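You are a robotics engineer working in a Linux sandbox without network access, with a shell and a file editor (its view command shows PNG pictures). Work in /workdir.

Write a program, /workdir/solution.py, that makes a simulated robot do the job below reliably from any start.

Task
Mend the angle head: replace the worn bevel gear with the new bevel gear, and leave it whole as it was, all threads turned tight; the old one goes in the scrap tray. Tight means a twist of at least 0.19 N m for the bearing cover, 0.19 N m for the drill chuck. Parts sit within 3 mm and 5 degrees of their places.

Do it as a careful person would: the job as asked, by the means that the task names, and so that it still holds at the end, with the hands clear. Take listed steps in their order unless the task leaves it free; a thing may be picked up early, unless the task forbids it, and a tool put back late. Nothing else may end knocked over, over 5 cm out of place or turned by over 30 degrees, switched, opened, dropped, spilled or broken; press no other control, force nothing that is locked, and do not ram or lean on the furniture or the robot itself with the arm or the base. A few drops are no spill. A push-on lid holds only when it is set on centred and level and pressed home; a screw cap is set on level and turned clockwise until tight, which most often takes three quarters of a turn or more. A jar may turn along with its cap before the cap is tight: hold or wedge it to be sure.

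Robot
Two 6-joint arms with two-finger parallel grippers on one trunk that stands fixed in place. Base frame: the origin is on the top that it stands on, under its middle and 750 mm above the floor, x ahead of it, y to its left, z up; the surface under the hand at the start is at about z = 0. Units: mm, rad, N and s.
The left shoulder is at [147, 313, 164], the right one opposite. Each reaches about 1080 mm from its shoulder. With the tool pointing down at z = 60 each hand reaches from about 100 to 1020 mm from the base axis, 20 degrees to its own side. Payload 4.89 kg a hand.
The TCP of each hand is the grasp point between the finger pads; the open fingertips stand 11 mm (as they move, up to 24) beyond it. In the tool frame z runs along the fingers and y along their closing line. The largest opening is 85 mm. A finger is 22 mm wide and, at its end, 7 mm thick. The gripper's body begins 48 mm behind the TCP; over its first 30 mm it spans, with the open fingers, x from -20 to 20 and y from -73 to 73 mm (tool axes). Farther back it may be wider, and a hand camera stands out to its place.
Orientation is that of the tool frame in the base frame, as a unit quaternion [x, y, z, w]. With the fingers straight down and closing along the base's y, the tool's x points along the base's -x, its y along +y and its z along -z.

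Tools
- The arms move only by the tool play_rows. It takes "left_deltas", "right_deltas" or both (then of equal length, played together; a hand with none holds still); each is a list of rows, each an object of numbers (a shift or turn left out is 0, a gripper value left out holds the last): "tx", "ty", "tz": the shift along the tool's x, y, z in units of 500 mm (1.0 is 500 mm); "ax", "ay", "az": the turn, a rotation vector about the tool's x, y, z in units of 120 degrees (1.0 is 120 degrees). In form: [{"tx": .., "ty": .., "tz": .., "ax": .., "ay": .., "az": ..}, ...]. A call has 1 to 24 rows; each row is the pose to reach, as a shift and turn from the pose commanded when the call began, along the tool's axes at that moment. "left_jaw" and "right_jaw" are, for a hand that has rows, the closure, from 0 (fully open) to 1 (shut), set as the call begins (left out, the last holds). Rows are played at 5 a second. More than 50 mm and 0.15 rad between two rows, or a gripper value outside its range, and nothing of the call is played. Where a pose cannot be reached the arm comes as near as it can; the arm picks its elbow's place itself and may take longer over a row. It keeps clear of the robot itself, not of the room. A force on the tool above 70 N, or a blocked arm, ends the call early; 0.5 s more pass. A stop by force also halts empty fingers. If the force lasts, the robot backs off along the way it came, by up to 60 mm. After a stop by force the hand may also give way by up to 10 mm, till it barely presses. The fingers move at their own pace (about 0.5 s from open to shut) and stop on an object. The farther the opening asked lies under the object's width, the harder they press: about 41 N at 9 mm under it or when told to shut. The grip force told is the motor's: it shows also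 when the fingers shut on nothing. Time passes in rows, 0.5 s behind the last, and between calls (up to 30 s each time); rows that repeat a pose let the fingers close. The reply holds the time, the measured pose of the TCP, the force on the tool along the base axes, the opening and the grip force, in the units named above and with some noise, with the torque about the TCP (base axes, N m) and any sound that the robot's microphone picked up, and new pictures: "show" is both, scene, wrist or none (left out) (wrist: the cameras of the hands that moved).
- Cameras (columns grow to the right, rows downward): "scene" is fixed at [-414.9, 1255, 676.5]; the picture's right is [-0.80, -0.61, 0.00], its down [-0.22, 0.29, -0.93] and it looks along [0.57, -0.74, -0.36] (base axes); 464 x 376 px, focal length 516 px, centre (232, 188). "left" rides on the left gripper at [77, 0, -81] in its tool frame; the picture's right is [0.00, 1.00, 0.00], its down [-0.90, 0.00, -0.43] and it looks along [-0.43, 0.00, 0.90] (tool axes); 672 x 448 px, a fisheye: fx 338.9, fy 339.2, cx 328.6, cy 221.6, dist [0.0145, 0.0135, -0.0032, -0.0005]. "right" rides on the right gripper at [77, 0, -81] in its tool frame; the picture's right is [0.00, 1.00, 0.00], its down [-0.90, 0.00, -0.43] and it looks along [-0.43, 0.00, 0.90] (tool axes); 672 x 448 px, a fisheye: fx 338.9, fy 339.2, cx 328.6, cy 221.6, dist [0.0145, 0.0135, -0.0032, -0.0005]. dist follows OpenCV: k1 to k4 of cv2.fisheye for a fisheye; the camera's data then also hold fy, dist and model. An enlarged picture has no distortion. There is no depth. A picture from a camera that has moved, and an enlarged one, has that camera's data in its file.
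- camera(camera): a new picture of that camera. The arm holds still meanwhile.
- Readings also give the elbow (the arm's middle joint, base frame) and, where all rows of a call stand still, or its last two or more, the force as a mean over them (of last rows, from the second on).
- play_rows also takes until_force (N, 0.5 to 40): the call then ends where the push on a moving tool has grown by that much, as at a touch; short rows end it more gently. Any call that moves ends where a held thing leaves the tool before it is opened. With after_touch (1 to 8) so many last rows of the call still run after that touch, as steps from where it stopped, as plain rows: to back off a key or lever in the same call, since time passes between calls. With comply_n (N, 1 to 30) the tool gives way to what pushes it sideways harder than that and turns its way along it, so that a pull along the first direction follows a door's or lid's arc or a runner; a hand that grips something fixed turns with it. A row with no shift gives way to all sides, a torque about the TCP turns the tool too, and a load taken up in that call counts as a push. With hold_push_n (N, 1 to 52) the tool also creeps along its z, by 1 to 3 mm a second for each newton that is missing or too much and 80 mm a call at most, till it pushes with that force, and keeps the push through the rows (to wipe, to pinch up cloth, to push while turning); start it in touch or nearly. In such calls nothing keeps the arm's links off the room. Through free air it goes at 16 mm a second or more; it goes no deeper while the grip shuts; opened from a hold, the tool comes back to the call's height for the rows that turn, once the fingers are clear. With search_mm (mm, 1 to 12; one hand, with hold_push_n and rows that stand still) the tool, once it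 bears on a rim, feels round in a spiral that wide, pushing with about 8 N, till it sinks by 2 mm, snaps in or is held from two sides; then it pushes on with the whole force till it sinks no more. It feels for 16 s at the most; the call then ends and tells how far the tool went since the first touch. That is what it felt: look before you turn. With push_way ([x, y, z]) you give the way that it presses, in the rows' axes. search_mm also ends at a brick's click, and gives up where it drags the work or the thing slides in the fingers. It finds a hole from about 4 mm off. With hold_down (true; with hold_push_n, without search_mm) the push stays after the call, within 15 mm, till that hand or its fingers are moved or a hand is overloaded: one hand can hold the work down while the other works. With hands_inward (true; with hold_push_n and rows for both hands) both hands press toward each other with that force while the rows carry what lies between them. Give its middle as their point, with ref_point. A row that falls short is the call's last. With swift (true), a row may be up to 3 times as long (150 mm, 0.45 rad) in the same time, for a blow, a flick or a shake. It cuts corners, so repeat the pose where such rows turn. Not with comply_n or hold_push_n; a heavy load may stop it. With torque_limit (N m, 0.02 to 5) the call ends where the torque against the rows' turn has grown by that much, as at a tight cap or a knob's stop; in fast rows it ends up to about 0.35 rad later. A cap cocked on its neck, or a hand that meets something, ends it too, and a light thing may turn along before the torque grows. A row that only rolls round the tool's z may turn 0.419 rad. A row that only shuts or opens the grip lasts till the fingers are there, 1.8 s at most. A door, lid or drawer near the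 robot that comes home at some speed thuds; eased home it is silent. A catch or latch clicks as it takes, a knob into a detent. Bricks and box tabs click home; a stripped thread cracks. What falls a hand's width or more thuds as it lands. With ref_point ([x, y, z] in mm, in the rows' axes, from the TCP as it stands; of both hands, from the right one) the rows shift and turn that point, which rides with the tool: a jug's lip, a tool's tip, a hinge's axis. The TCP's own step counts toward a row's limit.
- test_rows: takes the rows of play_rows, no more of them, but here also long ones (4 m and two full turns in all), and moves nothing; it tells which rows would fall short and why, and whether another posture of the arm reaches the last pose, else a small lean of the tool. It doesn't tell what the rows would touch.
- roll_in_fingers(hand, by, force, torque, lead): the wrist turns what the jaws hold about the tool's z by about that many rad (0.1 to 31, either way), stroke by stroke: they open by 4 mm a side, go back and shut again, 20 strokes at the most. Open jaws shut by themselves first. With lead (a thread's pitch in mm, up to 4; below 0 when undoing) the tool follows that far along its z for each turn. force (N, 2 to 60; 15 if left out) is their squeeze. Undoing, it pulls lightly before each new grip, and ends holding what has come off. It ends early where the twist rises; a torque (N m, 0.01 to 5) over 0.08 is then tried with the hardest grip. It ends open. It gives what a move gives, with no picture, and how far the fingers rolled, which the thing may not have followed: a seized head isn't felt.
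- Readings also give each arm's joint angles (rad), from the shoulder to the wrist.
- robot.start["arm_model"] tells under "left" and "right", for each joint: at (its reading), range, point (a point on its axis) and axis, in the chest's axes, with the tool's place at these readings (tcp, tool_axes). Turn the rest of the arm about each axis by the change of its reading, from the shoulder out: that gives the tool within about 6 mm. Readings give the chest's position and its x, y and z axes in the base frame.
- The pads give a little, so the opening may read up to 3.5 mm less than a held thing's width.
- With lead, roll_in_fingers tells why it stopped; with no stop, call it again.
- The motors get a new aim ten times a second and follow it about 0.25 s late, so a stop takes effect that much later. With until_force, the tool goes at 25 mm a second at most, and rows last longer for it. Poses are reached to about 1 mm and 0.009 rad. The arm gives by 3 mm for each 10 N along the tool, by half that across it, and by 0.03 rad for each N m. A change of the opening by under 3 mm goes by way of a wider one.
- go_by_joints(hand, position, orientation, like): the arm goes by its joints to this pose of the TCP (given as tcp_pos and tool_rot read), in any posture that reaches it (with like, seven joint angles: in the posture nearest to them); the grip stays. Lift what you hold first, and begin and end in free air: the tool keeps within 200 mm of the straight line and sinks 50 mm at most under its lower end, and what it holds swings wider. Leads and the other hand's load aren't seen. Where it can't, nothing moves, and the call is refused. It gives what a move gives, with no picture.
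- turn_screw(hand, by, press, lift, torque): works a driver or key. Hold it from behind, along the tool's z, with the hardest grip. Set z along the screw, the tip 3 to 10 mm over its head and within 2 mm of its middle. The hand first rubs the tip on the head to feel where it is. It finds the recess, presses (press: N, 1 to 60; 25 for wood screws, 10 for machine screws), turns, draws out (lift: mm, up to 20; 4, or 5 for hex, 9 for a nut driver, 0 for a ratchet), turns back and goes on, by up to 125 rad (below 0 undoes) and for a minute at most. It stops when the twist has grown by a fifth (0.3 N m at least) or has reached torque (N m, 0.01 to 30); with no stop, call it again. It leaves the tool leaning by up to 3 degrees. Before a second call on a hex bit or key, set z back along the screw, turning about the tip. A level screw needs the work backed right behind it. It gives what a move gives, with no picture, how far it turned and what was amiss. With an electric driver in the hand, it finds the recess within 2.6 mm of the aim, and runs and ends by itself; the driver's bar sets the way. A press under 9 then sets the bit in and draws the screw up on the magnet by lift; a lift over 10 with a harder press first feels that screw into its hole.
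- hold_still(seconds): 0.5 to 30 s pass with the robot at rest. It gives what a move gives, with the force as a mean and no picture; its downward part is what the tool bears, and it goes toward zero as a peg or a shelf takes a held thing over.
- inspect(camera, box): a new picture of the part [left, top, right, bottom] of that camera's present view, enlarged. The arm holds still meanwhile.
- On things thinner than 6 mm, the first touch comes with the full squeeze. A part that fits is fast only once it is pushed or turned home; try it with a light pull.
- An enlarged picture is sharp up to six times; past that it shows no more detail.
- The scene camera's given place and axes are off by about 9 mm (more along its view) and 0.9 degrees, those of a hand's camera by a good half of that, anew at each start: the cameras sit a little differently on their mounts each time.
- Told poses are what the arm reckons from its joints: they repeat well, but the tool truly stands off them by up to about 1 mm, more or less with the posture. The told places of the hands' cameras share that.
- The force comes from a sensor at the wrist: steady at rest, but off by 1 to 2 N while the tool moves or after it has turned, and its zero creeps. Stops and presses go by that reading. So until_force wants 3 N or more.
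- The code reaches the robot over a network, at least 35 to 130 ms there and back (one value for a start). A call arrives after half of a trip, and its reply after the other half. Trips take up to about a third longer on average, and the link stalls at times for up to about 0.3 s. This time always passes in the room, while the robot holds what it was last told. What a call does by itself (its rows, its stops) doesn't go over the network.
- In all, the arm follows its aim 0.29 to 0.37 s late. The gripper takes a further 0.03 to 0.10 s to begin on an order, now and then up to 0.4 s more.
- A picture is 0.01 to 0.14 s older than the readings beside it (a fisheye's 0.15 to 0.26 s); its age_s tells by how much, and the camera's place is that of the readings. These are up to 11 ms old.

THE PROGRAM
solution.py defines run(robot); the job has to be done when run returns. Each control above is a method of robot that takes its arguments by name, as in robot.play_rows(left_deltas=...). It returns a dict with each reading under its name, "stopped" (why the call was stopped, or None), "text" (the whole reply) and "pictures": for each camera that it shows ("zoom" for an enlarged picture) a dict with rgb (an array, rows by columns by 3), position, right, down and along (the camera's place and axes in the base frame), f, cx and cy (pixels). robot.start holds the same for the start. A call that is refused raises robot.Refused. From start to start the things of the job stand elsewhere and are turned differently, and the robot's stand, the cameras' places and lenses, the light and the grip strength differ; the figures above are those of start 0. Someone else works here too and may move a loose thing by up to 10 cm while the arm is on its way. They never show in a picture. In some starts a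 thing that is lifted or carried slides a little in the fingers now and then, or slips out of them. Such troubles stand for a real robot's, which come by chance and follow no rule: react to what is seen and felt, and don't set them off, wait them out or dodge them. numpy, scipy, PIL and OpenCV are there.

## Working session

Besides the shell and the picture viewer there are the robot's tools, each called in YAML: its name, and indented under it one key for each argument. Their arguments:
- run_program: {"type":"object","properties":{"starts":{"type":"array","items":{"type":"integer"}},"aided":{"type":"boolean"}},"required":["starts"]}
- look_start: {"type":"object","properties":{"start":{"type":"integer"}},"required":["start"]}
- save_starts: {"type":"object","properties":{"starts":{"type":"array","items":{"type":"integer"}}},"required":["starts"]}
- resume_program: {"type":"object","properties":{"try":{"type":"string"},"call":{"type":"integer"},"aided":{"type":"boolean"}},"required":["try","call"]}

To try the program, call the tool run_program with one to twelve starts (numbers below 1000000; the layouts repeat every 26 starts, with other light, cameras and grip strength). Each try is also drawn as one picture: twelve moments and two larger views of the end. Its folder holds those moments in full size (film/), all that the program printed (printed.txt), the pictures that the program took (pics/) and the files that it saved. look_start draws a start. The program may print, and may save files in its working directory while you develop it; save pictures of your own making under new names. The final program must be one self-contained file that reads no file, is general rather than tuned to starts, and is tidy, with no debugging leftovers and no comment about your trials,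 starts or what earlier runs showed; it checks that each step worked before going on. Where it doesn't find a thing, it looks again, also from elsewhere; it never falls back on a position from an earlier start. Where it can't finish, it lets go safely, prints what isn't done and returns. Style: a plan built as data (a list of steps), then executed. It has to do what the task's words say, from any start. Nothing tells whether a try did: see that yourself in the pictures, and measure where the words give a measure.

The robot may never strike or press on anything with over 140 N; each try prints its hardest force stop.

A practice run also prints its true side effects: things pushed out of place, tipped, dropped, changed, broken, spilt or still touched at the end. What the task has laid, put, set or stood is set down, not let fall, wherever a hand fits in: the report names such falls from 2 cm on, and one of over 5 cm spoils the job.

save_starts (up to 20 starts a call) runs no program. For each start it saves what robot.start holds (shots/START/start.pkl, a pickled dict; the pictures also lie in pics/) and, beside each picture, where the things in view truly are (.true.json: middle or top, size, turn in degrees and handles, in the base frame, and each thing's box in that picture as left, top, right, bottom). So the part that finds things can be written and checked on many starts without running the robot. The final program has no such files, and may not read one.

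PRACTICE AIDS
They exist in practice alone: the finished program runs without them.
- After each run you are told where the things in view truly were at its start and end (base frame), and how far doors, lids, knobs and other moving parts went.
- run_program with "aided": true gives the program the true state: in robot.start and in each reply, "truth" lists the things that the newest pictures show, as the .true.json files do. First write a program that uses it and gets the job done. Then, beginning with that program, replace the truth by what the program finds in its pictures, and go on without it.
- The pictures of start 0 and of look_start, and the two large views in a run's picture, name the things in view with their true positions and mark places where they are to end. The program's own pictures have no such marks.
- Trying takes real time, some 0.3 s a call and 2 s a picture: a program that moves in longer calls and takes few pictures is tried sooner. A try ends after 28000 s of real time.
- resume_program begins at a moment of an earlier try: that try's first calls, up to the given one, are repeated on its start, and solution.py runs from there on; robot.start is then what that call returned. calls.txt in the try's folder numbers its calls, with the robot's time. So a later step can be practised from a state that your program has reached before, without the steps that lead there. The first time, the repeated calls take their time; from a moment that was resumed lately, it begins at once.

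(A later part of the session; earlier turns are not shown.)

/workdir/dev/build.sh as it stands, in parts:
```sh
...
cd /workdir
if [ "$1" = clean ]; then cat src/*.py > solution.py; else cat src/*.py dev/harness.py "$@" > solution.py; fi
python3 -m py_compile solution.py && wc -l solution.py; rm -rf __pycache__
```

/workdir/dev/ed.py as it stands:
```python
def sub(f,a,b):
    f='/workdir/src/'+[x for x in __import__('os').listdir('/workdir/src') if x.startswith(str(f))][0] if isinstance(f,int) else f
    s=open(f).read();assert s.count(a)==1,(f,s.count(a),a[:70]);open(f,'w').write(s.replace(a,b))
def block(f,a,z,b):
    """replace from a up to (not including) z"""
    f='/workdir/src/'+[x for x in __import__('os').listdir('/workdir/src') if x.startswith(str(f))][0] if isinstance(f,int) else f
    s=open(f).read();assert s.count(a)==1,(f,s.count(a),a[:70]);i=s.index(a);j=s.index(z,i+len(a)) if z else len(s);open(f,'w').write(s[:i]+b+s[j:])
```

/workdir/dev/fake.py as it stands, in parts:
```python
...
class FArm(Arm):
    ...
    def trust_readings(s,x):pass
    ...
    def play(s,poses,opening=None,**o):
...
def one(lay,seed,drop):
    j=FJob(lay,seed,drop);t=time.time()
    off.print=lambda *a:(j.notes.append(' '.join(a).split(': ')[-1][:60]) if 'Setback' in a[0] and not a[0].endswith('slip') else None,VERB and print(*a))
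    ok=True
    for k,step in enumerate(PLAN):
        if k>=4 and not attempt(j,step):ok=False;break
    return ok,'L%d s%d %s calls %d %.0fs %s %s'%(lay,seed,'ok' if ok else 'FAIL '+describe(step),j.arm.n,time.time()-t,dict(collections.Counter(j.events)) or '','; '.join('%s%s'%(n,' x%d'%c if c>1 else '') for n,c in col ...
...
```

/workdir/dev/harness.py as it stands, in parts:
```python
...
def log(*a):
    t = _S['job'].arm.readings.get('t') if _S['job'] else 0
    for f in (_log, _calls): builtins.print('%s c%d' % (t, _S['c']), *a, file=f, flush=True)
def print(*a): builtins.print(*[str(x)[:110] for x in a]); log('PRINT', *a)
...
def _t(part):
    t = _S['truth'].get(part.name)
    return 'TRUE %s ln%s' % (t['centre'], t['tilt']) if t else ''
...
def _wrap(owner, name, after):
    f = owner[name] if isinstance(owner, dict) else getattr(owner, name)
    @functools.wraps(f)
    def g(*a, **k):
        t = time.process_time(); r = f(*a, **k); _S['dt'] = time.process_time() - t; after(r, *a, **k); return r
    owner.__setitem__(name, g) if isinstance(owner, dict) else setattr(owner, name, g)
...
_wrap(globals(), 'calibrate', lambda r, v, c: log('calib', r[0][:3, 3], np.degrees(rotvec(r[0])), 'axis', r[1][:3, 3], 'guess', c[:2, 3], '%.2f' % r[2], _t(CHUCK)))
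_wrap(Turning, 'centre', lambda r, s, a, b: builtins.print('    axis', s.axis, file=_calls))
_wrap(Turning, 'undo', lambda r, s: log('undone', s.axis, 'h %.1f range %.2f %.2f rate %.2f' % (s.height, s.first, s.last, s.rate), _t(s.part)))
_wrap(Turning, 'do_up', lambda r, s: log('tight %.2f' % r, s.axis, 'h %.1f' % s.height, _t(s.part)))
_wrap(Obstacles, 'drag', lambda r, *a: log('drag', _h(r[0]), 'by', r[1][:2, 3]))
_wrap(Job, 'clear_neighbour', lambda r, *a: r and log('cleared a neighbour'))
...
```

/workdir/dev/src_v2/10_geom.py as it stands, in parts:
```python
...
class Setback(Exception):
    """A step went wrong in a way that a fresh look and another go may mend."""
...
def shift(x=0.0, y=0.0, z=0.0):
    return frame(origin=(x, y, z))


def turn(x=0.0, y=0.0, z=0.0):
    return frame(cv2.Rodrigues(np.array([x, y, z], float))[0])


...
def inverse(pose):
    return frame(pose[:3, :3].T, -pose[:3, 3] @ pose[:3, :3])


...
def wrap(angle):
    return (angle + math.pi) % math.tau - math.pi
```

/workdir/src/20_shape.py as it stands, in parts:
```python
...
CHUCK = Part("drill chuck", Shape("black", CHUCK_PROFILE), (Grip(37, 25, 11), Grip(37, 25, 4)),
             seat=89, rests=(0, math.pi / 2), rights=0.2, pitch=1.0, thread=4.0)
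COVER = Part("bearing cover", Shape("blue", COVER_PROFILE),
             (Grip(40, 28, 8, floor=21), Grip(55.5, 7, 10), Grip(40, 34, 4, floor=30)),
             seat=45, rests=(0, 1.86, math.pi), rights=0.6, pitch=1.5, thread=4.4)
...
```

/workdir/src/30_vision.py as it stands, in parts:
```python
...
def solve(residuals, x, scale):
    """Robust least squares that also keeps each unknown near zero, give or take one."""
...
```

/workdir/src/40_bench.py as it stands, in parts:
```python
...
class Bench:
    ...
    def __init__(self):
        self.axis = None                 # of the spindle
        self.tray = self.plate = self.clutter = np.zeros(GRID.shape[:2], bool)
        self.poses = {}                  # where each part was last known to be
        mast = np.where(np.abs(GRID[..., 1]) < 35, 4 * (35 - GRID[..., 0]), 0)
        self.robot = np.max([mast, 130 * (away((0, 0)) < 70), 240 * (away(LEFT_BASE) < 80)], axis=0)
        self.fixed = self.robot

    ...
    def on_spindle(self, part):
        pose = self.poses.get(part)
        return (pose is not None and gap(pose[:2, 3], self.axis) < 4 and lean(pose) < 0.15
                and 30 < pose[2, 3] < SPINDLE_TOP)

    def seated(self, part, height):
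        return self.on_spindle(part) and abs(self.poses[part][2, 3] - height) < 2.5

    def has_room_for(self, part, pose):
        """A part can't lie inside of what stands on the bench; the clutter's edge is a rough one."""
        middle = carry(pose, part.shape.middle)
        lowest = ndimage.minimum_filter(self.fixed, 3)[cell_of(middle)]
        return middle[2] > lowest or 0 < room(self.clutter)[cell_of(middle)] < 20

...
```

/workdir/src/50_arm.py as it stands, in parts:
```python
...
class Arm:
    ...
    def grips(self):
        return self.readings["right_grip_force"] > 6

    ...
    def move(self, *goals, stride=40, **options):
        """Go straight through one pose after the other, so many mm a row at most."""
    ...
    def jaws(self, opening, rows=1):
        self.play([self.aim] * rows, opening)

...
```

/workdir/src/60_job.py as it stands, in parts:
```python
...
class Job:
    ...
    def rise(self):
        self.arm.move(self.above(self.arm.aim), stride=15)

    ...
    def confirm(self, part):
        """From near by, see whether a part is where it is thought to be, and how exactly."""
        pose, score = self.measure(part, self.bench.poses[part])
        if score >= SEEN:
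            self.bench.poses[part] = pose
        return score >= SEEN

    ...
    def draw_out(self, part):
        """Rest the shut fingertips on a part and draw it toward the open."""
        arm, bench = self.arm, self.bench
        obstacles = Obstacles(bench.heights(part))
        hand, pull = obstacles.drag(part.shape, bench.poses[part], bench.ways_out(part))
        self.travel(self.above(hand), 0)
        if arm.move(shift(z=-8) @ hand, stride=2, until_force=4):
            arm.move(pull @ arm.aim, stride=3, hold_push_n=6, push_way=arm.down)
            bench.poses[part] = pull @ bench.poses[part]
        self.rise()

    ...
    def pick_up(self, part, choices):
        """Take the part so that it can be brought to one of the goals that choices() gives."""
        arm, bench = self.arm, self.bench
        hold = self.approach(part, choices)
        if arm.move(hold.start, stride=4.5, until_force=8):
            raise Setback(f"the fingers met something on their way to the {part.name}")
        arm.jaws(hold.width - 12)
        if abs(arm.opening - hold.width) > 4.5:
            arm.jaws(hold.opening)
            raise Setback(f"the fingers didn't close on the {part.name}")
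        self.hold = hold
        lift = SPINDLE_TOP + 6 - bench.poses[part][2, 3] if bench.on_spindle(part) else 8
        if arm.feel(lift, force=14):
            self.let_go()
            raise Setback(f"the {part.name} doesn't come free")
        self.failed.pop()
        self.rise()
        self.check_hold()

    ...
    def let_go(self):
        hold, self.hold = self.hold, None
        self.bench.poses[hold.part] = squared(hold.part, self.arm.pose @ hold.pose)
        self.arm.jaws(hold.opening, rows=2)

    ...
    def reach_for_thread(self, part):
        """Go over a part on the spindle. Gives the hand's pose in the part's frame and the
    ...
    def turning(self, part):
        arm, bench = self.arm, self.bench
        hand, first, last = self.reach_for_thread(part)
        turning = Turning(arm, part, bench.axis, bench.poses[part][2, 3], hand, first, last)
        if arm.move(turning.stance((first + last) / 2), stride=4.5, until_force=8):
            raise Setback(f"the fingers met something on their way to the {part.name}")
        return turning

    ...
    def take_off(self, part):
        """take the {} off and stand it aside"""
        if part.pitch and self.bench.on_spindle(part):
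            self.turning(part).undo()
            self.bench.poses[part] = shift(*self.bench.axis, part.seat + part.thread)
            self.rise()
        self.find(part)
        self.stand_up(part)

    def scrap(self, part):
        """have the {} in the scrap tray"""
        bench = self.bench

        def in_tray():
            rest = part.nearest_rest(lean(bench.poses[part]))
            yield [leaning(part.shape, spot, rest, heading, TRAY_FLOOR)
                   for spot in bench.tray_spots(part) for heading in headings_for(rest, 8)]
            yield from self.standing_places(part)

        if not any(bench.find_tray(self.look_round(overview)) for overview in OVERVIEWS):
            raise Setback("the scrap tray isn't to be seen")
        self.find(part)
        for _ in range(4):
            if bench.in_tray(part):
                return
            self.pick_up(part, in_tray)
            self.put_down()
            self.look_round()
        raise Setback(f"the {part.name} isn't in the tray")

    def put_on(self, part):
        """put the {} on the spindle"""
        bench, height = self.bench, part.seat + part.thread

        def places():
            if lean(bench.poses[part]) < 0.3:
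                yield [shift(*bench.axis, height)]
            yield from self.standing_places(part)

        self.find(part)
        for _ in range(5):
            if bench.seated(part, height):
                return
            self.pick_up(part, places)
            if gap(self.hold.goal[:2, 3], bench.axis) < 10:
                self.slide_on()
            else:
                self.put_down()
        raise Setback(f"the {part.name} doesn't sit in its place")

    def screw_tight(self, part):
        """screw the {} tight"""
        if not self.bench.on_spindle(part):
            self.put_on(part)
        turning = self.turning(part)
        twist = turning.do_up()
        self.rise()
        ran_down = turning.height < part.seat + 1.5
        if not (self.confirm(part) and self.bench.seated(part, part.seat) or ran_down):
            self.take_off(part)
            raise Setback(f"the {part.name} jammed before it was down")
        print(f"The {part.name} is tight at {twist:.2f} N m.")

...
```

```bash
cd /workdir && cat > src/55_turn.py <<'E'
class Turning:
    """Turns a threaded part stroke by stroke: grip, swing round the spindle, open, swing back."""

    TWIST, LEAST_TWIST = 0.3, 0.25       # N m to tighten with, and to accept; the task asks for 0.19

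    def __init__(self, arm, bench, part, hand, first, last):
        self.arm, self.bench, self.part = arm, bench, part
        self.hand, self.first, self.last = hand, first, last
        self.width, self.stroke = part.grips[0].width, last - first
        self.rate = 0.41 if hand[2, 2] < -0.9999 else 0.14
        self.feed = part.pitch * self.stroke / math.tau
        self.most_strokes = math.ceil((part.thread + 2.5 * part.pitch) / self.feed)

    def stance(self, heading):
        return self.bench.poses[self.part] @ turn(z=heading) @ self.hand

    def held(self):
        """The pose that the part would have if it were fixed in the hand."""
        return self.arm.pose @ inverse(self.hand)

    def swing(self, start, angle, rise=0.0, rate=None):
        shares = np.linspace(0, 1, 1 + math.ceil(abs(angle) / (rate or self.rate)))
        return [start @ inverse(self.hand) @ shift(z=s * rise) @ turn(z=s * angle) @ self.hand
                for s in shares]

    def regrip(self, heading, squeeze):
        arm, aimed = self.arm, self.arm.aim @ inverse(self.hand)
        middle = (self.first + self.last) / 2
        now = middle + wrap(math.atan2(aimed[1, 0], aimed[0, 0]) - middle)
        arm.jaws(self.width + 9)
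        arm.play(self.swing(self.stance(now), heading - now))
        arm.trust_readings(0.5)
        arm.jaws(self.width - squeeze)
        if abs(arm.opening - self.width) > 3:
            raise Setback(f"the fingers didn't close on the {self.part.name}")

    def follow(self, before, rise):
        """Enter where a stroke has left the part, which has pulled the hand round its true axis."""
        bench, after = self.bench, self.held()
        spin = (after @ inverse(before))[:2, :2]
        centre = np.linalg.solve(np.eye(2) - spin, after[:2, 3] - spin @ before[:2, 3])
        bench.axis = bench.axis + 0.4 * np.clip(centre - bench.axis, -2, 2)
        bench.set_on_thread(self.part, bench.poses[self.part][2, 3] + rise)

    def undo(self):
        """Unscrew till the part follows a light pull, and leave it resting on the spindle."""
        arm, bench, part, pull = self.arm, self.bench, self.part, 3.5
        for count in range(self.most_strokes):
            self.regrip(self.first, squeeze=8 if count else 12)
            before = self.held()
            if count == 0:
                arm.play(self.swing(arm.aim, 0.1, rate=0.025))
            poses = self.swing(arm.aim, self.stroke - 0.1 * (count == 0), self.feed)
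            arm.play(poses[1:] + [shift(z=pull) @ poses[-1]] * 3)
            if self.held()[2, 3] - before[2, 3] > self.feed + 0.65 * pull:
                bench.set_on_thread(part, part.seat + part.thread)
                bench.on_thread.remove(part)
                arm.move(shift(z=-pull) @ arm.aim)
                arm.jaws(self.width + 16)
                return
            self.follow(before, self.feed)
        raise Setback(f"the {part.name} doesn't come off its thread")

    def do_up(self):
        """Run the part down with a light grip, then tighten it with a firm one. Gives the twist."""
        arm, bench = self.arm, self.bench
        for _ in range(self.most_strokes):
            self.regrip(self.last, squeeze=4.5)
            before = self.held()
            if not arm.play(self.swing(arm.aim, -self.stroke, -self.feed - 1)[1:], torque_limit=0.2):
                self.follow(before, -self.feed)
                continue
            self.regrip((self.first + self.last) / 2 + 0.22, squeeze=12)
            arm.play([arm.aim] * 3)
            slack = arm.twist(bench.axis)
            if arm.play(self.swing(arm.aim, -0.44, rate=0.02)[1:], torque_limit=self.TWIST):
                arm.play([arm.aim] * 3)
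                twist = abs(arm.twist(bench.axis) - slack)
                if twist >= self.LEAST_TWIST:
                    arm.jaws(self.width + 16)
                    return twist
        raise Setback(f"the {self.part.name} doesn't get tight")


E
python3 - <<'E'
import sys; sys.path.insert(0,'dev')
from ed import *
sub(40,'''        self.poses = {}                  # where each part was last known to be
''','''        self.poses = {}                  # where each part was last known to be
        self.on_thread = {CHUCK, COVER}  # the parts that can be turned, but not lifted
''')
sub(40,'''    def has_room_for(self''','''    def set_on_thread(self, part, height):
        self.on_thread.add(part)
        self.poses[part] = shift(*self.axis, np.clip(height, part.seat, part.seat + part.thread))

    def has_room_for(self''')
sub(60,'''            self.let_go()
            raise Setback(f"the {part.name} doesn't come free")
''','''            self.let_go()
            if part.pitch and bench.on_spindle(part):
                bench.set_on_thread(part, bench.poses[part][2, 3])
            raise Setback(f"the {part.name} doesn't come free")
''')
sub(60,'''        arm, bench = self.arm, self.bench
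        hand, first, last = self.reach_for_thread(part)
        turning = Turning(arm, part, bench.axis, bench.poses[part][2, 3], hand, first, last)
        if arm.move(turning''','''        hand, first, last = self.reach_for_thread(part)
        turning = Turning(self.arm, self.bench, part, hand, first, last)
        if self.arm.move(turning''')
sub(60,'''        if part.pitch and self.bench.on_spindle(part):
            self.turning(part).undo()
            self.bench.poses[part] = shift(*self.bench.axis, part.seat + part.thread)
''','''        if part in self.bench.on_thread:
            self.turning(part).undo()
''')
sub(60,'''            if bench.seated(part, height):
                return
''','''            if bench.seated(part, height):
                if part.pitch:
                    bench.set_on_thread(part, height)
                return
''')
block(60,'''        if not self.bench.on_spindle(part):
            self.put_on(part)''','''            self.take_off(part)
''','''        bench = self.bench
        if part not in bench.on_thread:
            self.put_on(part)
        twist = self.turning(part).do_up()
        self.rise()
        ran_down = bench.poses[part][2, 3] < part.seat + 1.5
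        if not (ran_down or self.confirm(part) and bench.seated(part, part.seat)):
            bench.set_on_thread(part, bench.poses[part][2, 3])
''')
sub('dev/harness.py',"""_wrap(Turning, 'centre', lambda r, s, a, b: builtins.print('    axis', s.axis, file=_calls))
_wrap(Turning, 'undo', lambda r, s: log('undone', s.axis, 'h %.1f range %.2f %.2f rate %.2f' % (s.height, s.first, s.last, s.rate), _t(s.part)))
_wrap(Turning, 'do_up', lambda r, s: log('tight %.2f' % r, s.axis, 'h %.1f' % s.height, _t(s.part)))
""","""_wrap(Turning, 'follow', lambda r, s, a, b: builtins.print('    axis', s.bench.axis, file=_calls))
_wrap(Turning, 'undo', lambda r, s: log('undone', s.bench.axis, 'range %.2f %.2f rate %.2f' % (s.first, s.last, s.rate), _t(s.part)))
_wrap(Turning, 'do_up', lambda r, s: log('tight %.2f' % r, s.bench.axis, 'h %.1f' % s.bench.poses[s.part][2, 3], _t(s.part)))
""")
E
sed -n '/def screw_tight/,/def withdraw/p' src/60_job.py; grep -h ' tight ' runs/0[12]*/log.txt | grep -v PRINT | grep -o ' h [0-9.]*' | sort | uniq -c; cat dev/fake.py
```

```text
    def screw_tight(self, part):
        """screw the {} tight"""
        bench = self.bench
        if part not in bench.on_thread:
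            self.put_on(part)
        twist = self.turning(part).do_up()
        self.rise()
        ran_down = bench.poses[part][2, 3] < part.seat + 1.5
        if not (ran_down or self.confirm(part) and bench.seated(part, part.seat)):
            bench.set_on_thread(part, bench.poses[part][2, 3])
            self.take_off(part)
            raise Setback(f"the {part.name} jammed before it was down")
        print(f"The {part.name} is tight at {twist:.2f} N m.")

    def withdraw(self):
     11  h 45.0
      2  h 45.1
      5  h 45.2
      4  h 45.3
      2  h 45.4
      1  h 45.5
      1  h 45.6
      1  h 45.7
      1  h 45.8
      1  h 45.9
      4  h 46.0
      1  h 46.1
      1  h 46.2
      1  h 46.3
      1  h 46.8
      1  h 48.6
      1  h 50.0
      1  h 50.2
     18  h 89.0
      3  h 89.1
      1  h 89.2
      1  h 89.3
      1  h 89.4
      2  h 89.6
      2  h 89.7
      3  h 89.8
      3  h 89.9
      2  h 90.0
      1  h 90.3
      1  h 90.5
      1  h 92.1
      1  h 93.2
"""planner test with a kinematic stand-in: fake.py droprate seeds [layouts]"""
import sys; sys.path.insert(0,'/workdir/dev')
import off
from off import *
import collections
STATES={}
for f in sorted(glob.glob('/workdir/runs/01[456]_*/state03_*.pkl')):STATES[int(f.split('start')[1].split('/')[0])%26]=f
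def gear_of(f):
    import re
    l=[l for l in open(os.path.dirname(f)+'/log.txt') if 'new bevel gear far' in l][0]
    return eval(re.search(r'TRUE (\[.*?\])',l)[1])
class FArm(Arm):
    def __init__(s,job,S):s.job=job;s.aim=S['aim'];s.w=60.;s.held=None;s.n=0;s.rowcount=0;s.camera=S['camera'];s.mount=S['mount'];s.lens=S['lens']
    pose=property(lambda s:s.aim);opening=property(lambda s:s.w)
    def allows(s,poses):
        for p in poses:
            pts=carry(p,hand_skin(round(s.w)));d=np.linalg.norm(pts[:,:2]-LEFT_BASE,axis=1)
            if (d[pts[:,2]<230]<83).any():return False
        return True
    def trust_readings(s,x):pass
    grips=property(lambda s:bool(s.held))
    def play(s,poses,opening=None,**o):
        j=s.job;W=j.world;s.n+=1;s.rowcount+=len(poses)
        assert len(poses)<=24
        if opening is not None:
            if s.held and opening>s.w:
                j.settle(s.held[0]);s.held=None
            if not s.held:
                was=s.w;s.w=opening
                p=j.want
                if p and opening<was and hasattr(j,'last') and gap(j.last.start,s.aim)<1:s.held=p,inverse(s.aim)@W[p];s.w=j.last.width
        for p in poses:
            assert gap(p[:3,3],s.aim[:3,3])<50.01
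            if not Posture.of(p).stretch<816 or abs(Posture.of(p).roll)>3.1:raise Setback('FAKE fell short')
            if s.held:
                part,rel=s.held;T=p@rel;c=carry(T,part.shape.middle)
                floor=part.seat+part.thread if gap(T[:2,3],j.bench.axis)<3 else j.bench.floor(c)
                low=carry(T,part.shape.skin)[:,2].min()
                if low<floor-.3 and p[2,3]<s.aim[2,3]:
                    s.aim=shift(z=floor-low)@p;W[part]=s.aim@rel
                    if 'until_force' not in o:j.events.append('CRASH '+part.name)
                    return True
                W[part]=T
                if gap(p[:3,3],s.aim[:3,3])>1 and j.rng.random()<j.drop*gap(p[:3,3],s.aim[:3,3])/300 and j.drops<2:
                    j.drops+=1;j.fall(part);s.held=None;s.w-=12;s.aim=p;raise Setback('slip')
            s.aim=p
            pts=carry(p,hand_skin(round(s.w)))
            if s.held:pts=np.r_[pts,carry(W[s.held[0]],s.held[0].shape.skin)]
            for q,T in W.items():
                if q is not j.want and not(s.held and q is s.held[0]) and gap(T[:2,3],j.bench.axis)>3:
                    l=carry(inverse(T),pts)
                    if ((np.hypot(l[:,0],l[:,1])<q.shape.radius*.8)&(l[:,2]>0)&(l[:,2]<q.shape.height*.8)).any():j.events.append('HIT '+q.name)
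            if (pts[:,2]<-.5).any():j.events.append('HIT table')
        return False
class FT:
    def __init__(s,j,part,t):s.j,s.part,s.t=j,part,t;s.height=0
    def undo(s):s.j.world[s.part]=shift(*s.j.bench.axis,s.part.seat+s.part.thread);s.j.notes.append('%s stroke %.1f tilt %.1f'%(s.part.name[-5:],s.t.stroke,math.pi-lean(s.t.hand)))
    def do_up(s):s.j.world[s.part]=shift(*s.j.bench.axis,s.part.seat);return .3
class FJob(Job):
    def __init__(s,lay,seed,drop):
        S,b=lstate(STATES[lay]);A=off.Arm;off.Arm=lambda r:FArm(s,S);Job.__init__(s,None);off.Arm=A
        b.robot=Bench().robot;b.poses[NEW_GEAR]=shift(*gear_of(STATES[lay])[:2]);b.chart([lv(os.path.dirname(STATES[lay])+'/v%03d.pkl'%i,S['mount']) for i in (2,3)],b.axis);s.bench=b
        s.rng=np.random.default_rng(seed*100+lay);s.drop=drop;s.drops=0;s.events=[];s.notes=[];s.want=None
        s.world=dict(b.poses);s.world[NEW_GEAR]=shift(*gear_of(STATES[lay])[:2]);b.find_tray=lambda v:True
    def settle(s,part):
        T=squared(part,s.world[part]);c=carry(T,part.shape.middle)
        if gap(T[:2,3],s.bench.axis)<3:return
        a=0 if lean(T)<part.rights+.01 else min(part.rests[1:],key=lambda a:abs(a-lean(T)))
        s.world[part]=leaning(part.shape,c,a,heading_of(T),s.bench.floor(c))
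    def fall(s,part):
        b=s.bench;T=s.world[part]
        if gap(T[:2,3],b.axis)<3 and T[2,3]<100:s.world[part]=shift(*b.axis,part.seat+part.thread);return
        H=b.heights(part)
        ok=lambda P,c:(H[footprint(carry(P,part.shape.skin))]<=b.floor(c)).all()
        for k in range(999):
            c=T[:2,3]+s.rng.normal(0,15+k,2);a=s.rng.choice(part.rests);hd=s.rng.uniform(0,7);P=leaning(part.shape,c,a,hd,b.floor(c))
            if ok(P,c):break
        w=hd+math.pi/2*s.rng.choice((-1,1))+s.rng.normal(0,.3);w=np.array([math.cos(w),math.sin(w)]);w*=-1 if w[1]>.3 else 1
        for k in range(int(s.rng.uniform(0,120)*(math.sin(a)+.2))):
            c2=c+2*w;Q=leaning(part.shape,c2,a,hd,b.floor(c2))
            if not(H[footprint(carry(Q,part.shape.skin))]<=8).all():break
            c=c2
            if ok(Q,c2):P=Q
        c=carry(P,part.shape.middle)[:2]
        s.world[part]=P;s.notes.append('FELL %s %s ln%.1f hd%.1f fl%d'%(part.name,c.round(),a,heading_of(P),b.floor(c)))
    def look_round(s,overview=OVERVIEWS[0]):
        if gap(s.arm.aim,overview)>5:s.travel(overview,LOOKING_OPENING)
    def measure(s,part,guess,far=False):
        if gap(guess[:2,3],s.world[part][:2,3])>70:return guess,0
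        return squared(part,s.world[part]),1
    def find(s,part):s.look_round();s.bench.poses[part]=squared(part,s.world[part]);s.want=part
    def choose_hold(s,part,ch):
        h=Job.choose_hold(s,part,ch)
        if h is None:return h
        s.last=h;s.want=part
        if all(h.width!=g.width for g in part.grips):s.notes.append('pinch')
        return h
    def draw_out(s,part):
        b=s.bench;hand,pull=Obstacles(b.heights(part)).drag(part.shape,b.poses[part],b.ways_out(part));s.want=part;s.travel(s.above(hand),0)
        s.world[part]=pull@s.world[part];s.settle(part);s.notes.append('drag %s'%pull[:2,3].round())
    def see_in_hand(s):return True
    def turning(s,part):s.want=part;return FT(s,part,Job.turning(s,part))
    def let_go(s):
        Job.let_go(s)
        if VERB:print('   let go',s.want.name,carry(s.world[s.want],s.want.shape.middle),'ln%.1f hd%.1f'%(lean(s.world[s.want]),heading_of(s.world[s.want])),'tilt %.2f'%(math.pi-lean(s.arm.aim)))
VERB=os.environ.get('V')
def one(lay,seed,drop):
    j=FJob(lay,seed,drop);t=time.time()
    off.print=lambda *a:(j.notes.append(' '.join(a).split(': ')[-1][:60]) if 'Setback' in a[0] and not a[0].endswith('slip') else None,VERB and print(*a))
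    ok=True
    for k,step in enumerate(PLAN):
        if k>=4 and not attempt(j,step):ok=False;break
    return ok,'L%d s%d %s calls %d %.0fs %s %s'%(lay,seed,'ok' if ok else 'FAIL '+describe(step),j.arm.n,time.time()-t,dict(collections.Counter(j.events)) or '','; '.join('%s%s'%(n,' x%d'%c if c>1 else '') for n,c in collections.Counter(j.notes).items() if drop==0 or 'stroke' not in n)),j
if __name__=='__main__':
    drop=float(sys.argv[1]);n=good=0
    for seed in eval(sys.argv[2]):
        for lay in (eval(sys.argv[3]) if len(sys.argv)>3 else sorted(STATES)):
            ok,txt,j=one(lay,seed,drop);n+=1;good+=ok
            if not(ok and os.environ.get('Q') and not j.events):print(txt,flush=True)
    print(good,'of',n)
```

```bash
cd /workdir && grep -E -B3 -A2 ' tight .* h (46\.8|48|50|92|93)' runs/0[12]*/log.txt | cut -c1-230
```

```text
runs/017_start282/log.txt-413.3 c264 inhand v45 bearing cover 0.93 [-0.3  0.3  0.1] [ 0.1  0.  -0. ] [222.3 360.  140.7] ln0 hd116 TRUE [222.0, 360.0, 140.0] ln0
runs/017_start282/log.txt-423.9 c271 measure v46 bearing cover  True fit 0.90 [222.  359.9  69.3] ln2 hd95 TRUE [222.0, 360.0, 70.0] ln0 0.1s
runs/017_start282/log.txt-423.9 c271 STEP screw the bearing cover tight
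runs/017_start282/log.txt:534.6 c332 tight 0.32 [222.  359.9] h 48.6 TRUE [222.0, 360.0, 66.0] ln0
runs/017_start282/log.txt-536.0 c334 measure v47 bearing cover  True fit 1.00 [221.9 359.8  65.7] ln1 hd111 TRUE [222.0, 360.0, 66.0] ln0 0.1s
runs/017_start282/log.txt-536.0 c334 PRINT The bearing cover is tight at 0.32 N m.
--
runs/017_start282/log.txt-563.1 c356 inhand v53 drill chuck 0.92 [0.1 0.3 0.8] [-0.1 -0.5 -0. ] [221.8 360.2 147.6] ln1 hd104 TRUE [222.0, 361.0, 147.0] ln0
runs/017_start282/log.txt-573.4 c364 measure v54 drill chuck  True fit 0.97 [222.1 359.9 119.4] ln1 hd-3 TRUE [222.0, 360.0, 120.0] ln0 0.1s
runs/017_start282/log.txt-573.4 c364 STEP screw the drill chuck tight
runs/017_start282/log.txt:719.9 c444 tight 0.36 [222.  359.9] h 92.1 TRUE [222.0, 360.0, 116.0] ln0
runs/017_start282/log.txt-721.5 c446 measure v55 drill chuck  True fit 0.89 [222.  359.8 115.6] ln1 hd-134 TRUE [222.0, 360.0, 116.0] ln0 0.1s
runs/017_start282/log.txt-721.5 c446 PRINT The drill chuck is tight at 0.36 N m.
--
runs/021_start323/log.txt-504.4 c348 measure v68 bearing cover  fit 0.93 [222.2 459.8  70.8] ln0 hd0 TRUE [222.0, 460.0, 70.0] ln0 0.1s
runs/021_start323/log.txt-504.4 c348 STEP screw the bearing cover tight
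runs/021_start323/log.txt-634.8 c433 PRINT Setback in 'screw the bearing cover tight': the bearing cover doesn't get tight
runs/021_start323/log.txt:658.9 c451 tight 0.27 [222.2 459.8] h 50.0 TRUE [222.0, 460.0, 66.0] ln0
runs/021_start323/log.txt-660.2 c453 measure v69 bearing cover  fit 1.00 [222.2 459.8  65.9] ln0 hd0 TRUE [222.0, 460.0, 66.0] ln0 0.1s
runs/021_start323/log.txt-660.2 c453 PRINT The bearing cover is tight at 0.27 N m.
--
runs/021_start328/log.txt-570.7 c385 inhand v67 bearing cover 0.99 [-0.9 -0.3 -0.4] [ 0.1 -0.6 -0. ] [222.1 460.6 141. ] ln1 hd82 TRUE [222.0, 460.0, 141.0] ln0
runs/021_start328/log.txt-578.5 c390 measure v68 bearing cover  fit 0.96 [222.2 459.5  71.3] ln0 hd0 TRUE [222.0, 460.0, 70.0] ln0 0.1s
runs/021_start328/log.txt-578.5 c390 STEP screw the bearing cover tight
runs/021_start328/log.txt:633.1 c426 tight 0.33 [222.3 459.6] h 46.8 TRUE [222.0, 460.0, 66.0] ln0
runs/021_start328/log.txt-634.4 c428 measure v69 bearing cover  fit 0.98 [222.3 459.6  66.7] ln0 hd0 TRUE [222.0, 460.0, 66.0] ln0 0.1s
runs/021_start328/log.txt-634.4 c428 PRINT The bearing cover is tight at 0.33 N m.
--
runs/025_start345/log.txt-741.9 c468 inhand v97 bearing cover 0.99 [-0.3  0.5  0.3] [ 0.2 -0.4 -0. ] [222.  359.4 141.6] ln0 hd55 TRUE [222.0, 359.0, 141.0] ln0
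runs/025_start345/log.txt-753.3 c476 measure v98 bearing cover  fit 0.99 [221.8 359.5  70.9] ln0 hd0 TRUE [222.0, 360.0, 70.0] ln0 0.1s
runs/025_start345/log.txt-753.3 c476 STEP screw the bearing cover tight
runs/025_start345/log.txt:873.1 c547 tight 0.35 [221.8 359.5] h 50.2 TRUE [222.0, 360.0, 66.0] ln0
runs/025_start345/log.txt-874.4 c549 measure v99 bearing cover  fit 0.99 [221.8 359.5  66.9] ln0 hd0 TRUE [222.0, 360.0, 66.0] ln0 0.1s
runs/025_start345/log.txt-874.4 c549 PRINT The bearing cover is tight at 0.35 N m.
--
runs/025_start345/log.txt-895.8 c566 inhand v103 drill chuck 0.92 [0.4 0.3 0.7] [-0.   0.3 -0. ] [222.3 358.6 147.8] ln0 hd-45 TRUE [222.0, 359.0, 147.0] ln0
runs/025_start345/log.txt-904.0 c572 measure v104 drill chuck  fit 1.00 [221.8 359.5 120.6] ln0 hd0 TRUE [222.0, 360.0, 120.0] ln0 0.1s
runs/025_start345/log.txt-904.0 c572 STEP screw the drill chuck tight
runs/025_start345/log.txt:1064.1 c661 tight 0.36 [221.8 359.5] h 93.2 TRUE [222.0, 360.0, 116.0] ln0
runs/025_start345/log.txt-1065.6 c663 measure v105 drill chuck  fit 0.95 [221.8 359.5 117. ] ln0 hd0 TRUE [222.0, 360.0, 116.0] ln0 0.1s
runs/025_start345/log.txt-1065.6 c663 PRINT The drill chuck is tight at 0.36 N m.
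```

```bash
cd /workdir && awk '$1>753 && $1<875' runs/025_start345/moves.txt | cut -c1-200
```

```text
753.3 c475 3 [221.2 359.4 132.4] hd-1.83 tl0.01 F [0.2, 0.8, -0.9] T [-0.11, 0.03, -0.01] w 58.5 0.2 
753.3 c476 measure v98 bearing cover  fit 0.99 [221.8 359.5  70.9] ln0 hd0 TRUE [222.0, 360.0, 70.0] ln0 0.1s
753.3 c476 STEP screw the bearing cover tight
755.5 c478 6 [221.7 359.6 132.2] hd-1.14 tl0.00 F [1.5, 0.8, 0.4] T [-0.17, 0.21, -0.11] w 56.9 0.1 
758.1 c481 9 [221.4 359.6  93.7] hd-1.14 tl0.00 F [-1.0, -0.6, 0.4] T [0.1, -0.16, -0.01] w 56.6 0.1 
759.1 c482 1 [221.3 359.7  93.6] hd-1.14 tl0.00 F [-1.2, -0.5, 0.3] T [0.08, -0.19, -0.01] w 49.5 0.1 
761.0 c483 6 [221.8 359.4  93.8] hd0.58 tl0.00 F [0.6, 0.3, 0.0] T [-0.07, 0.07, -0.05] w 49.5 0.1 
762.5 c484 1 [221.7 359.6  93.8] hd0.58 tl0.00 F [0.8, 0.2, 0.1] T [-0.04, 0.11, -0.06] w 40.6 17.9 
765.1 c485 9 [221.9 359.6  93.2] hd-2.08 tl0.00 F [-2.5, 1.2, 0.4] T [0.06, -0.37, 0.16] w 40.6 17.8 stopped in row 8 (right hand): the torque grew by the amount asked; the commanded pose is 
766.2 c486 1 [221.8 359.6  93.1] hd-2.06 tl0.00 F [-2.5, -0.7, -1.2] T [0.2, -0.35, 0.17] w 48.8 0.0 
767.7 c487 4 [221.8 359.8  93.3] hd-0.91 tl0.00 F [-1.3, 0.3, 0.1] T [-0.03, -0.19, 0.03] w 48.8 0.1 
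768.9 c488 1 [221.8 359.7  93.4] hd-0.91 tl0.00 F [-1.6, -0.6, 1.0] T [0.04, -0.17, 0.03] w 40.6 31.3 
770.2 c489 3 [221.8 359.7  93.4] hd-0.91 tl0.00 F [-1.6, -0.6, 1.2] T [0.05, -0.17, 0.03] w 40.6 30.3 
775.3 c490 22 [221.8 359.6  93.3] hd-1.35 tl0.00 F [-0.7, -0.4, -1.1] T [0.09, -0.12, 0.07] w 40.6 30.7 
776.4 c491 1 [221.8 359.9  93.5] hd-1.35 tl0.00 F [-0.7, -0.4, -0.8] T [0.07, -0.07, 0.02] w 49.1 0.0 
778.3 c492 6 [221.7 359.7  93.2] hd0.59 tl0.00 F [-0.2, 0.1, -0.4] T [-0.03, -0.02, -0.02] w 49.5 0.1 
779.5 c493 1 [221.8 359.6  93.3] hd0.59 tl0.00 F [0.3, -0.3, -0.1] T [0.02, -0.01, -0.03] w 40.6 17.9 
781.9 c494 9 [221.8 359.5  92.7] hd-2.21 tl0.00 F [-1.7, 0.2, 0.4] T [0.13, -0.23, 0.15] w 40.6 18.2 stopped in row 8 (right hand): the torque grew by the amount asked; the commanded pose is 
783.0 c495 1 [221.9 359.4  92.5] hd-2.21 tl0.00 F [-2.3, 0.3, -0.5] T [0.08, -0.32, 0.18] w 49.5 0.1 
784.8 c496 5 [221.7 359.6  93.4] hd-0.92 tl0.00 F [-0.3, 1.0, 0.6] T [-0.14, -0.02, 0.02] w 49.5 0.0 
785.9 c497 1 [221.7 359.7  93.6] hd-0.92 tl0.00 F [-0.2, 0.5, 1.2] T [-0.04, -0.06, 0.02] w 40.6 30.8 
787.2 c498 3 [221.7 359.7  93.6] hd-0.92 tl0.00 F [-0.3, 0.4, 1.1] T [-0.03, -0.08, 0.02] w 40.6 30.7 
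792.3 c499 22 [221.8 359.7  93.5] hd-1.36 tl0.00 F [0.8, -0.1, -0.2] T [0.03, 0.09, 0.06] w 40.6 30.7 
793.4 c500 1 [221.8 359.7  93.4] hd-1.36 tl0.00 F [0.1, -0.5, -0.5] T [0.11, 0.03, 0.03] w 49.1 0.1 
795.3 c501 6 [221.8 359.9  93.5] hd0.58 tl0.00 F [0.8, 0.2, 0.5] T [-0.06, 0.13, -0.04] w 49.1 0.1 
796.4 c502 1 [221.8 359.5  93.4] hd0.58 tl0.00 F [1.0, -0.1, 0.6] T [0.01, 0.1, -0.04] w 40.6 17.8 
798.7 c503 9 [221.6 359.4  92.8] hd-2.08 tl0.00 F [-1.5, 0.1, -0.7] T [0.17, -0.24, 0.14] w 40.6 18.0 stopped in row 8 (right hand): the torque grew by the amount asked; the commanded pose is 
799.8 c504 1 [221.6 359.3  92.7] hd-2.08 tl0.00 F [-3.2, -0.4, -0.9] T [0.16, -0.44, 0.18] w 48.8 0.0 
801.4 c505 4 [221.7 359.8  93.6] hd-0.92 tl0.00 F [-0.9, 0.1, 0.1] T [0.0, -0.13, 0.05] w 48.8 0.1 
802.5 c506 1 [221.7 359.7  93.7] hd-0.92 tl0.00 F [-1.1, 0.6, 0.3] T [-0.1, -0.12, 0.05] w 40.6 30.6 
803.8 c507 3 [221.7 359.7  93.7] hd-0.92 tl0.00 F [-1.0, 0.6, 0.2] T [-0.08, -0.09, 0.06] w 40.6 30.6 
808.9 c508 22 [221.8 359.8  93.6] hd-1.35 tl0.00 F [0.6, -0.3, 0.8] T [0.06, 0.07, 0.08] w 40.6 31.0 
810.0 c509 1 [221.8 359.8  93.6] hd-1.35 tl0.00 F [0.3, -0.4, 0.6] T [0.08, 0.05, 0.03] w 49.5 0.1 
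811.9 c510 6 [221.7 359.9  93.5] hd0.59 tl0.00 F [1.2, -0.5, 0.2] T [0.05, 0.18, -0.04] w 49.5 0.0 
813.0 c511 1 [221.9 359.6  93.6] hd0.59 tl0.00 F [1.9, -0.7, 0.6] T [0.05, 0.23, -0.04] w 40.6 17.7 
815.4 c512 9 [221.6 359.3  93. ] hd-2.17 tl0.00 F [-1.7, 0.1, -0.4] T [0.17, -0.25, 0.17] w 40.6 17.7 stopped in row 8 (right hand): the torque grew by the amount asked; the commanded pose is 
816.5 c513 1 [221.6 359.3  92.9] hd-2.16 tl0.00 F [-2.9, 0.4, -1.3] T [0.05, -0.39, 0.19] w 48.8 0.1 
818.2 c514 5 [221.5 359.3  93.5] hd-0.91 tl0.00 F [-0.9, 0.1, 0.1] T [-0.01, -0.12, 0.02] w 48.8 0.0 
819.3 c515 1 [221.7 359.7  93.5] hd-0.91 tl0.00 F [-0.2, 1.0, -0.1] T [-0.05, -0.12, 0.02] w 40.6 30.6 
820.8 c516 3 [221.7 359.7  93.4] hd-0.91 tl0.00 F [-0.1, 0.9, 0.3] T [-0.02, -0.12, 0.02] w 40.6 30.7 
825.9 c517 22 [221.8 359.7  93.3] hd-1.35 tl0.00 F [-1.0, -0.1, -0.1] T [0.05, -0.16, 0.08] w 40.6 31.4 
827.0 c518 1 [221.8 359.7  93.3] hd-1.35 tl0.00 F [-0.8, 0.2, -0.3] T [0.01, -0.11, 0.05] w 49.1 0.1 
828.9 c519 6 [221.5 359.6  92.9] hd0.59 tl0.00 F [0.3, -0.2, 0.5] T [0.02, 0.03, 0.0] w 49.1 0.0 
830.0 c520 1 [221.6 359.5  93.1] hd0.59 tl0.00 F [0.5, -0.4, -0.1] T [0.05, 0.04, -0.01] w 40.6 18.0 
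832.4 c521 9 [221.7 359.6  92.5] hd-2.16 tl0.00 F [-1.7, -0.3, 0.2] T [0.17, -0.24, 0.17] w 40.6 17.9 stopped in row 8 (right hand): the torque grew by the amount asked; the commanded pose is 
833.5 c522 1 [221.7 359.6  92.4] hd-2.15 tl0.00 F [-1.3, -0.2, -1.2] T [0.12, -0.17, 0.17] w 49.5 0.1 
835.2 c523 5 [221.6 359.7  93.2] hd-0.92 tl0.00 F [0.1, -0.5, 0.2] T [0.08, -0.01, 0.0] w 49.5 0.1 
836.3 c524 1 [221.6 359.7  93.3] hd-0.92 tl0.00 F [0.2, -0.5, 0.9] T [0.07, -0.01, 0.02] w 40.2 31.1 
837.6 c525 3 [221.6 359.7  93.3] hd-0.92 tl0.00 F [0.2, -0.4, 0.8] T [0.08, 0.0, 0.02] w 40.2 30.8 
842.8 c526 22 [221.7 359.7  93.2] hd-1.35 tl0.00 F [0.3, 0.7, -0.9] T [-0.07, 0.0, 0.09] w 40.2 31.1 
843.9 c527 1 [221.6 359.7  93.2] hd-1.35 tl0.00 F [-0.1, 0.2, -0.4] T [0.0, -0.03, 0.05] w 49.1 0.1 
845.8 c528 6 [221.6 359.9  93.2] hd0.59 tl0.00 F [-0.8, 0.3, -0.3] T [-0.05, -0.1, -0.02] w 49.1 0.1 
846.9 c529 1 [221.8 359.7  93.2] hd0.59 tl0.00 F [-0.4, 0.8, -0.1] T [-0.15, -0.1, -0.03] w 40.6 17.5 
849.3 c530 9 [221.6 359.3  92.4] hd-2.10 tl0.00 F [-1.0, -0.1, 0.8] T [0.08, -0.09, -0.03] w 39.8 17.5 stopped in row 8 (right hand): the torque grew by the amount asked; the commanded pose is 
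850.6 c531 1 [221.7 359.2  92.5] hd-2.09 tl0.00 F [-0.7, 0.3, -1.1] T [0.08, -0.09, 0.18] w 49.1 0.0 
852.1 c532 4 [221.4 359.7  93.6] hd-0.91 tl0.00 F [0.4, 0.5, -0.3] T [-0.06, 0.05, 0.03] w 49.1 0.1 
853.2 c533 1 [221.6 359.8  93.9] hd-0.91 tl0.00 F [1.5, 1.3, 0.0] T [-0.06, 0.08, 0.03] w 39.8 30.6 
854.5 c534 3 [221.6 359.8  93.9] hd-0.91 tl0.00 F [1.8, 1.5, 0.4] T [-0.07, 0.07, 0.02] w 39.8 30.7 
858.2 c535 22 [221.6 359.8  93.8] hd-1.02 tl0.00 F [0.0, -0.5, 0.9] T [0.09, 0.0, -0.02] w 39.8 30.8 stopped in row 7 (right hand): the torque grew by the amount asked; the commanded pose is 
859.5 c536 3 [221.6 359.8  93.8] hd-1.02 tl0.00 F [-0.3, -0.6, 0.5] T [0.09, -0.06, -0.04] w 39.8 30.5 
860.6 c537 1 [221.6 359.8  93.8] hd-1.02 tl0.00 F [-0.8, -0.7, 0.8] T [0.1, -0.11, 0.01] w 48.8 0.1 
862.3 c538 5 [221.6 360.1  93.9] hd0.58 tl0.00 F [0.3, 0.2, 0.0] T [-0.03, 0.05, -0.03] w 48.8 0.1 
863.4 c539 1 [221.5 359.7  93.9] hd0.58 tl0.00 F [-0.7, 0.7, 0.9] T [-0.05, -0.07, -0.05] w 40.2 18.0 
864.3 c540 9 [221.5 359.8  93.1] hd0.45 tl0.00 F [-0.1, -0.2, 0.6] T [0.03, 0.08, -0.32] w 39.8 17.5 stopped in row 2 (right hand): the torque grew by the amount asked; the commanded pose is 
865.4 c541 1 [221.5 359.8  94.1] hd0.49 tl0.00 F [0.1, -0.3, 0.1] T [0.03, 0.02, 0.0] w 49.1 0.1 
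867.1 c542 5 [221.4 359.7  93.9] hd-0.88 tl0.00 F [-0.1, -1.2, -0.2] T [0.18, -0.01, 0.02] w 49.1 0.1 
868.3 c543 1 [221.9 359.7  94.3] hd-0.88 tl0.00 F [0.4, -0.2, 0.6] T [0.12, -0.03, 0.05] w 40.6 30.6 
869.6 c544 3 [221.9 359.7  94.3] hd-0.88 tl0.00 F [0.6, -0.3, 1.0] T [0.14, -0.03, 0.04] w 40.6 31.0 
870.7 c545 22 [221.9 359.7  94.2] hd-0.90 tl0.00 F [-0.4, 1.7, 0.5] T [-0.19, -0.05, -0.33] w 40.6 31.2 stopped in row 3 (right hand): the torque grew by the amount asked; the commanded pose is 
872.0 c546 3 [221.9 359.7  94.2] hd-0.90 tl0.00 F [-0.4, 1.1, 0.3] T [-0.18, -0.02, -0.31] w 40.6 30.7 
873.1 c547 1 [221.9 359.7  94.2] hd-0.89 tl0.00 F [-0.2, 0.4, 0.0] T [-0.06, -0.01, 0.01] w 56.6 0.1 
873.1 c547 tight 0.35 [221.8 359.5] h 50.2 TRUE [222.0, 360.0, 66.0] ln0
874.4 c548 3 [221.8 359.6 132.5] hd-0.89 tl0.00 F [0.4, 0.5, -0.7] T [-0.09, 0.07, 0.0] w 56.6 0.0 
874.4 c549 measure v99 bearing cover  fit 0.99 [221.8 359.5  66.9] ln0 hd0 TRUE [222.0, 360.0, 66.0] ln0 0.1s
874.4 c549 PRINT The bearing cover is tight at 0.35 N m.
874.4 c549 STEP put the drill chuck on the spindle
```

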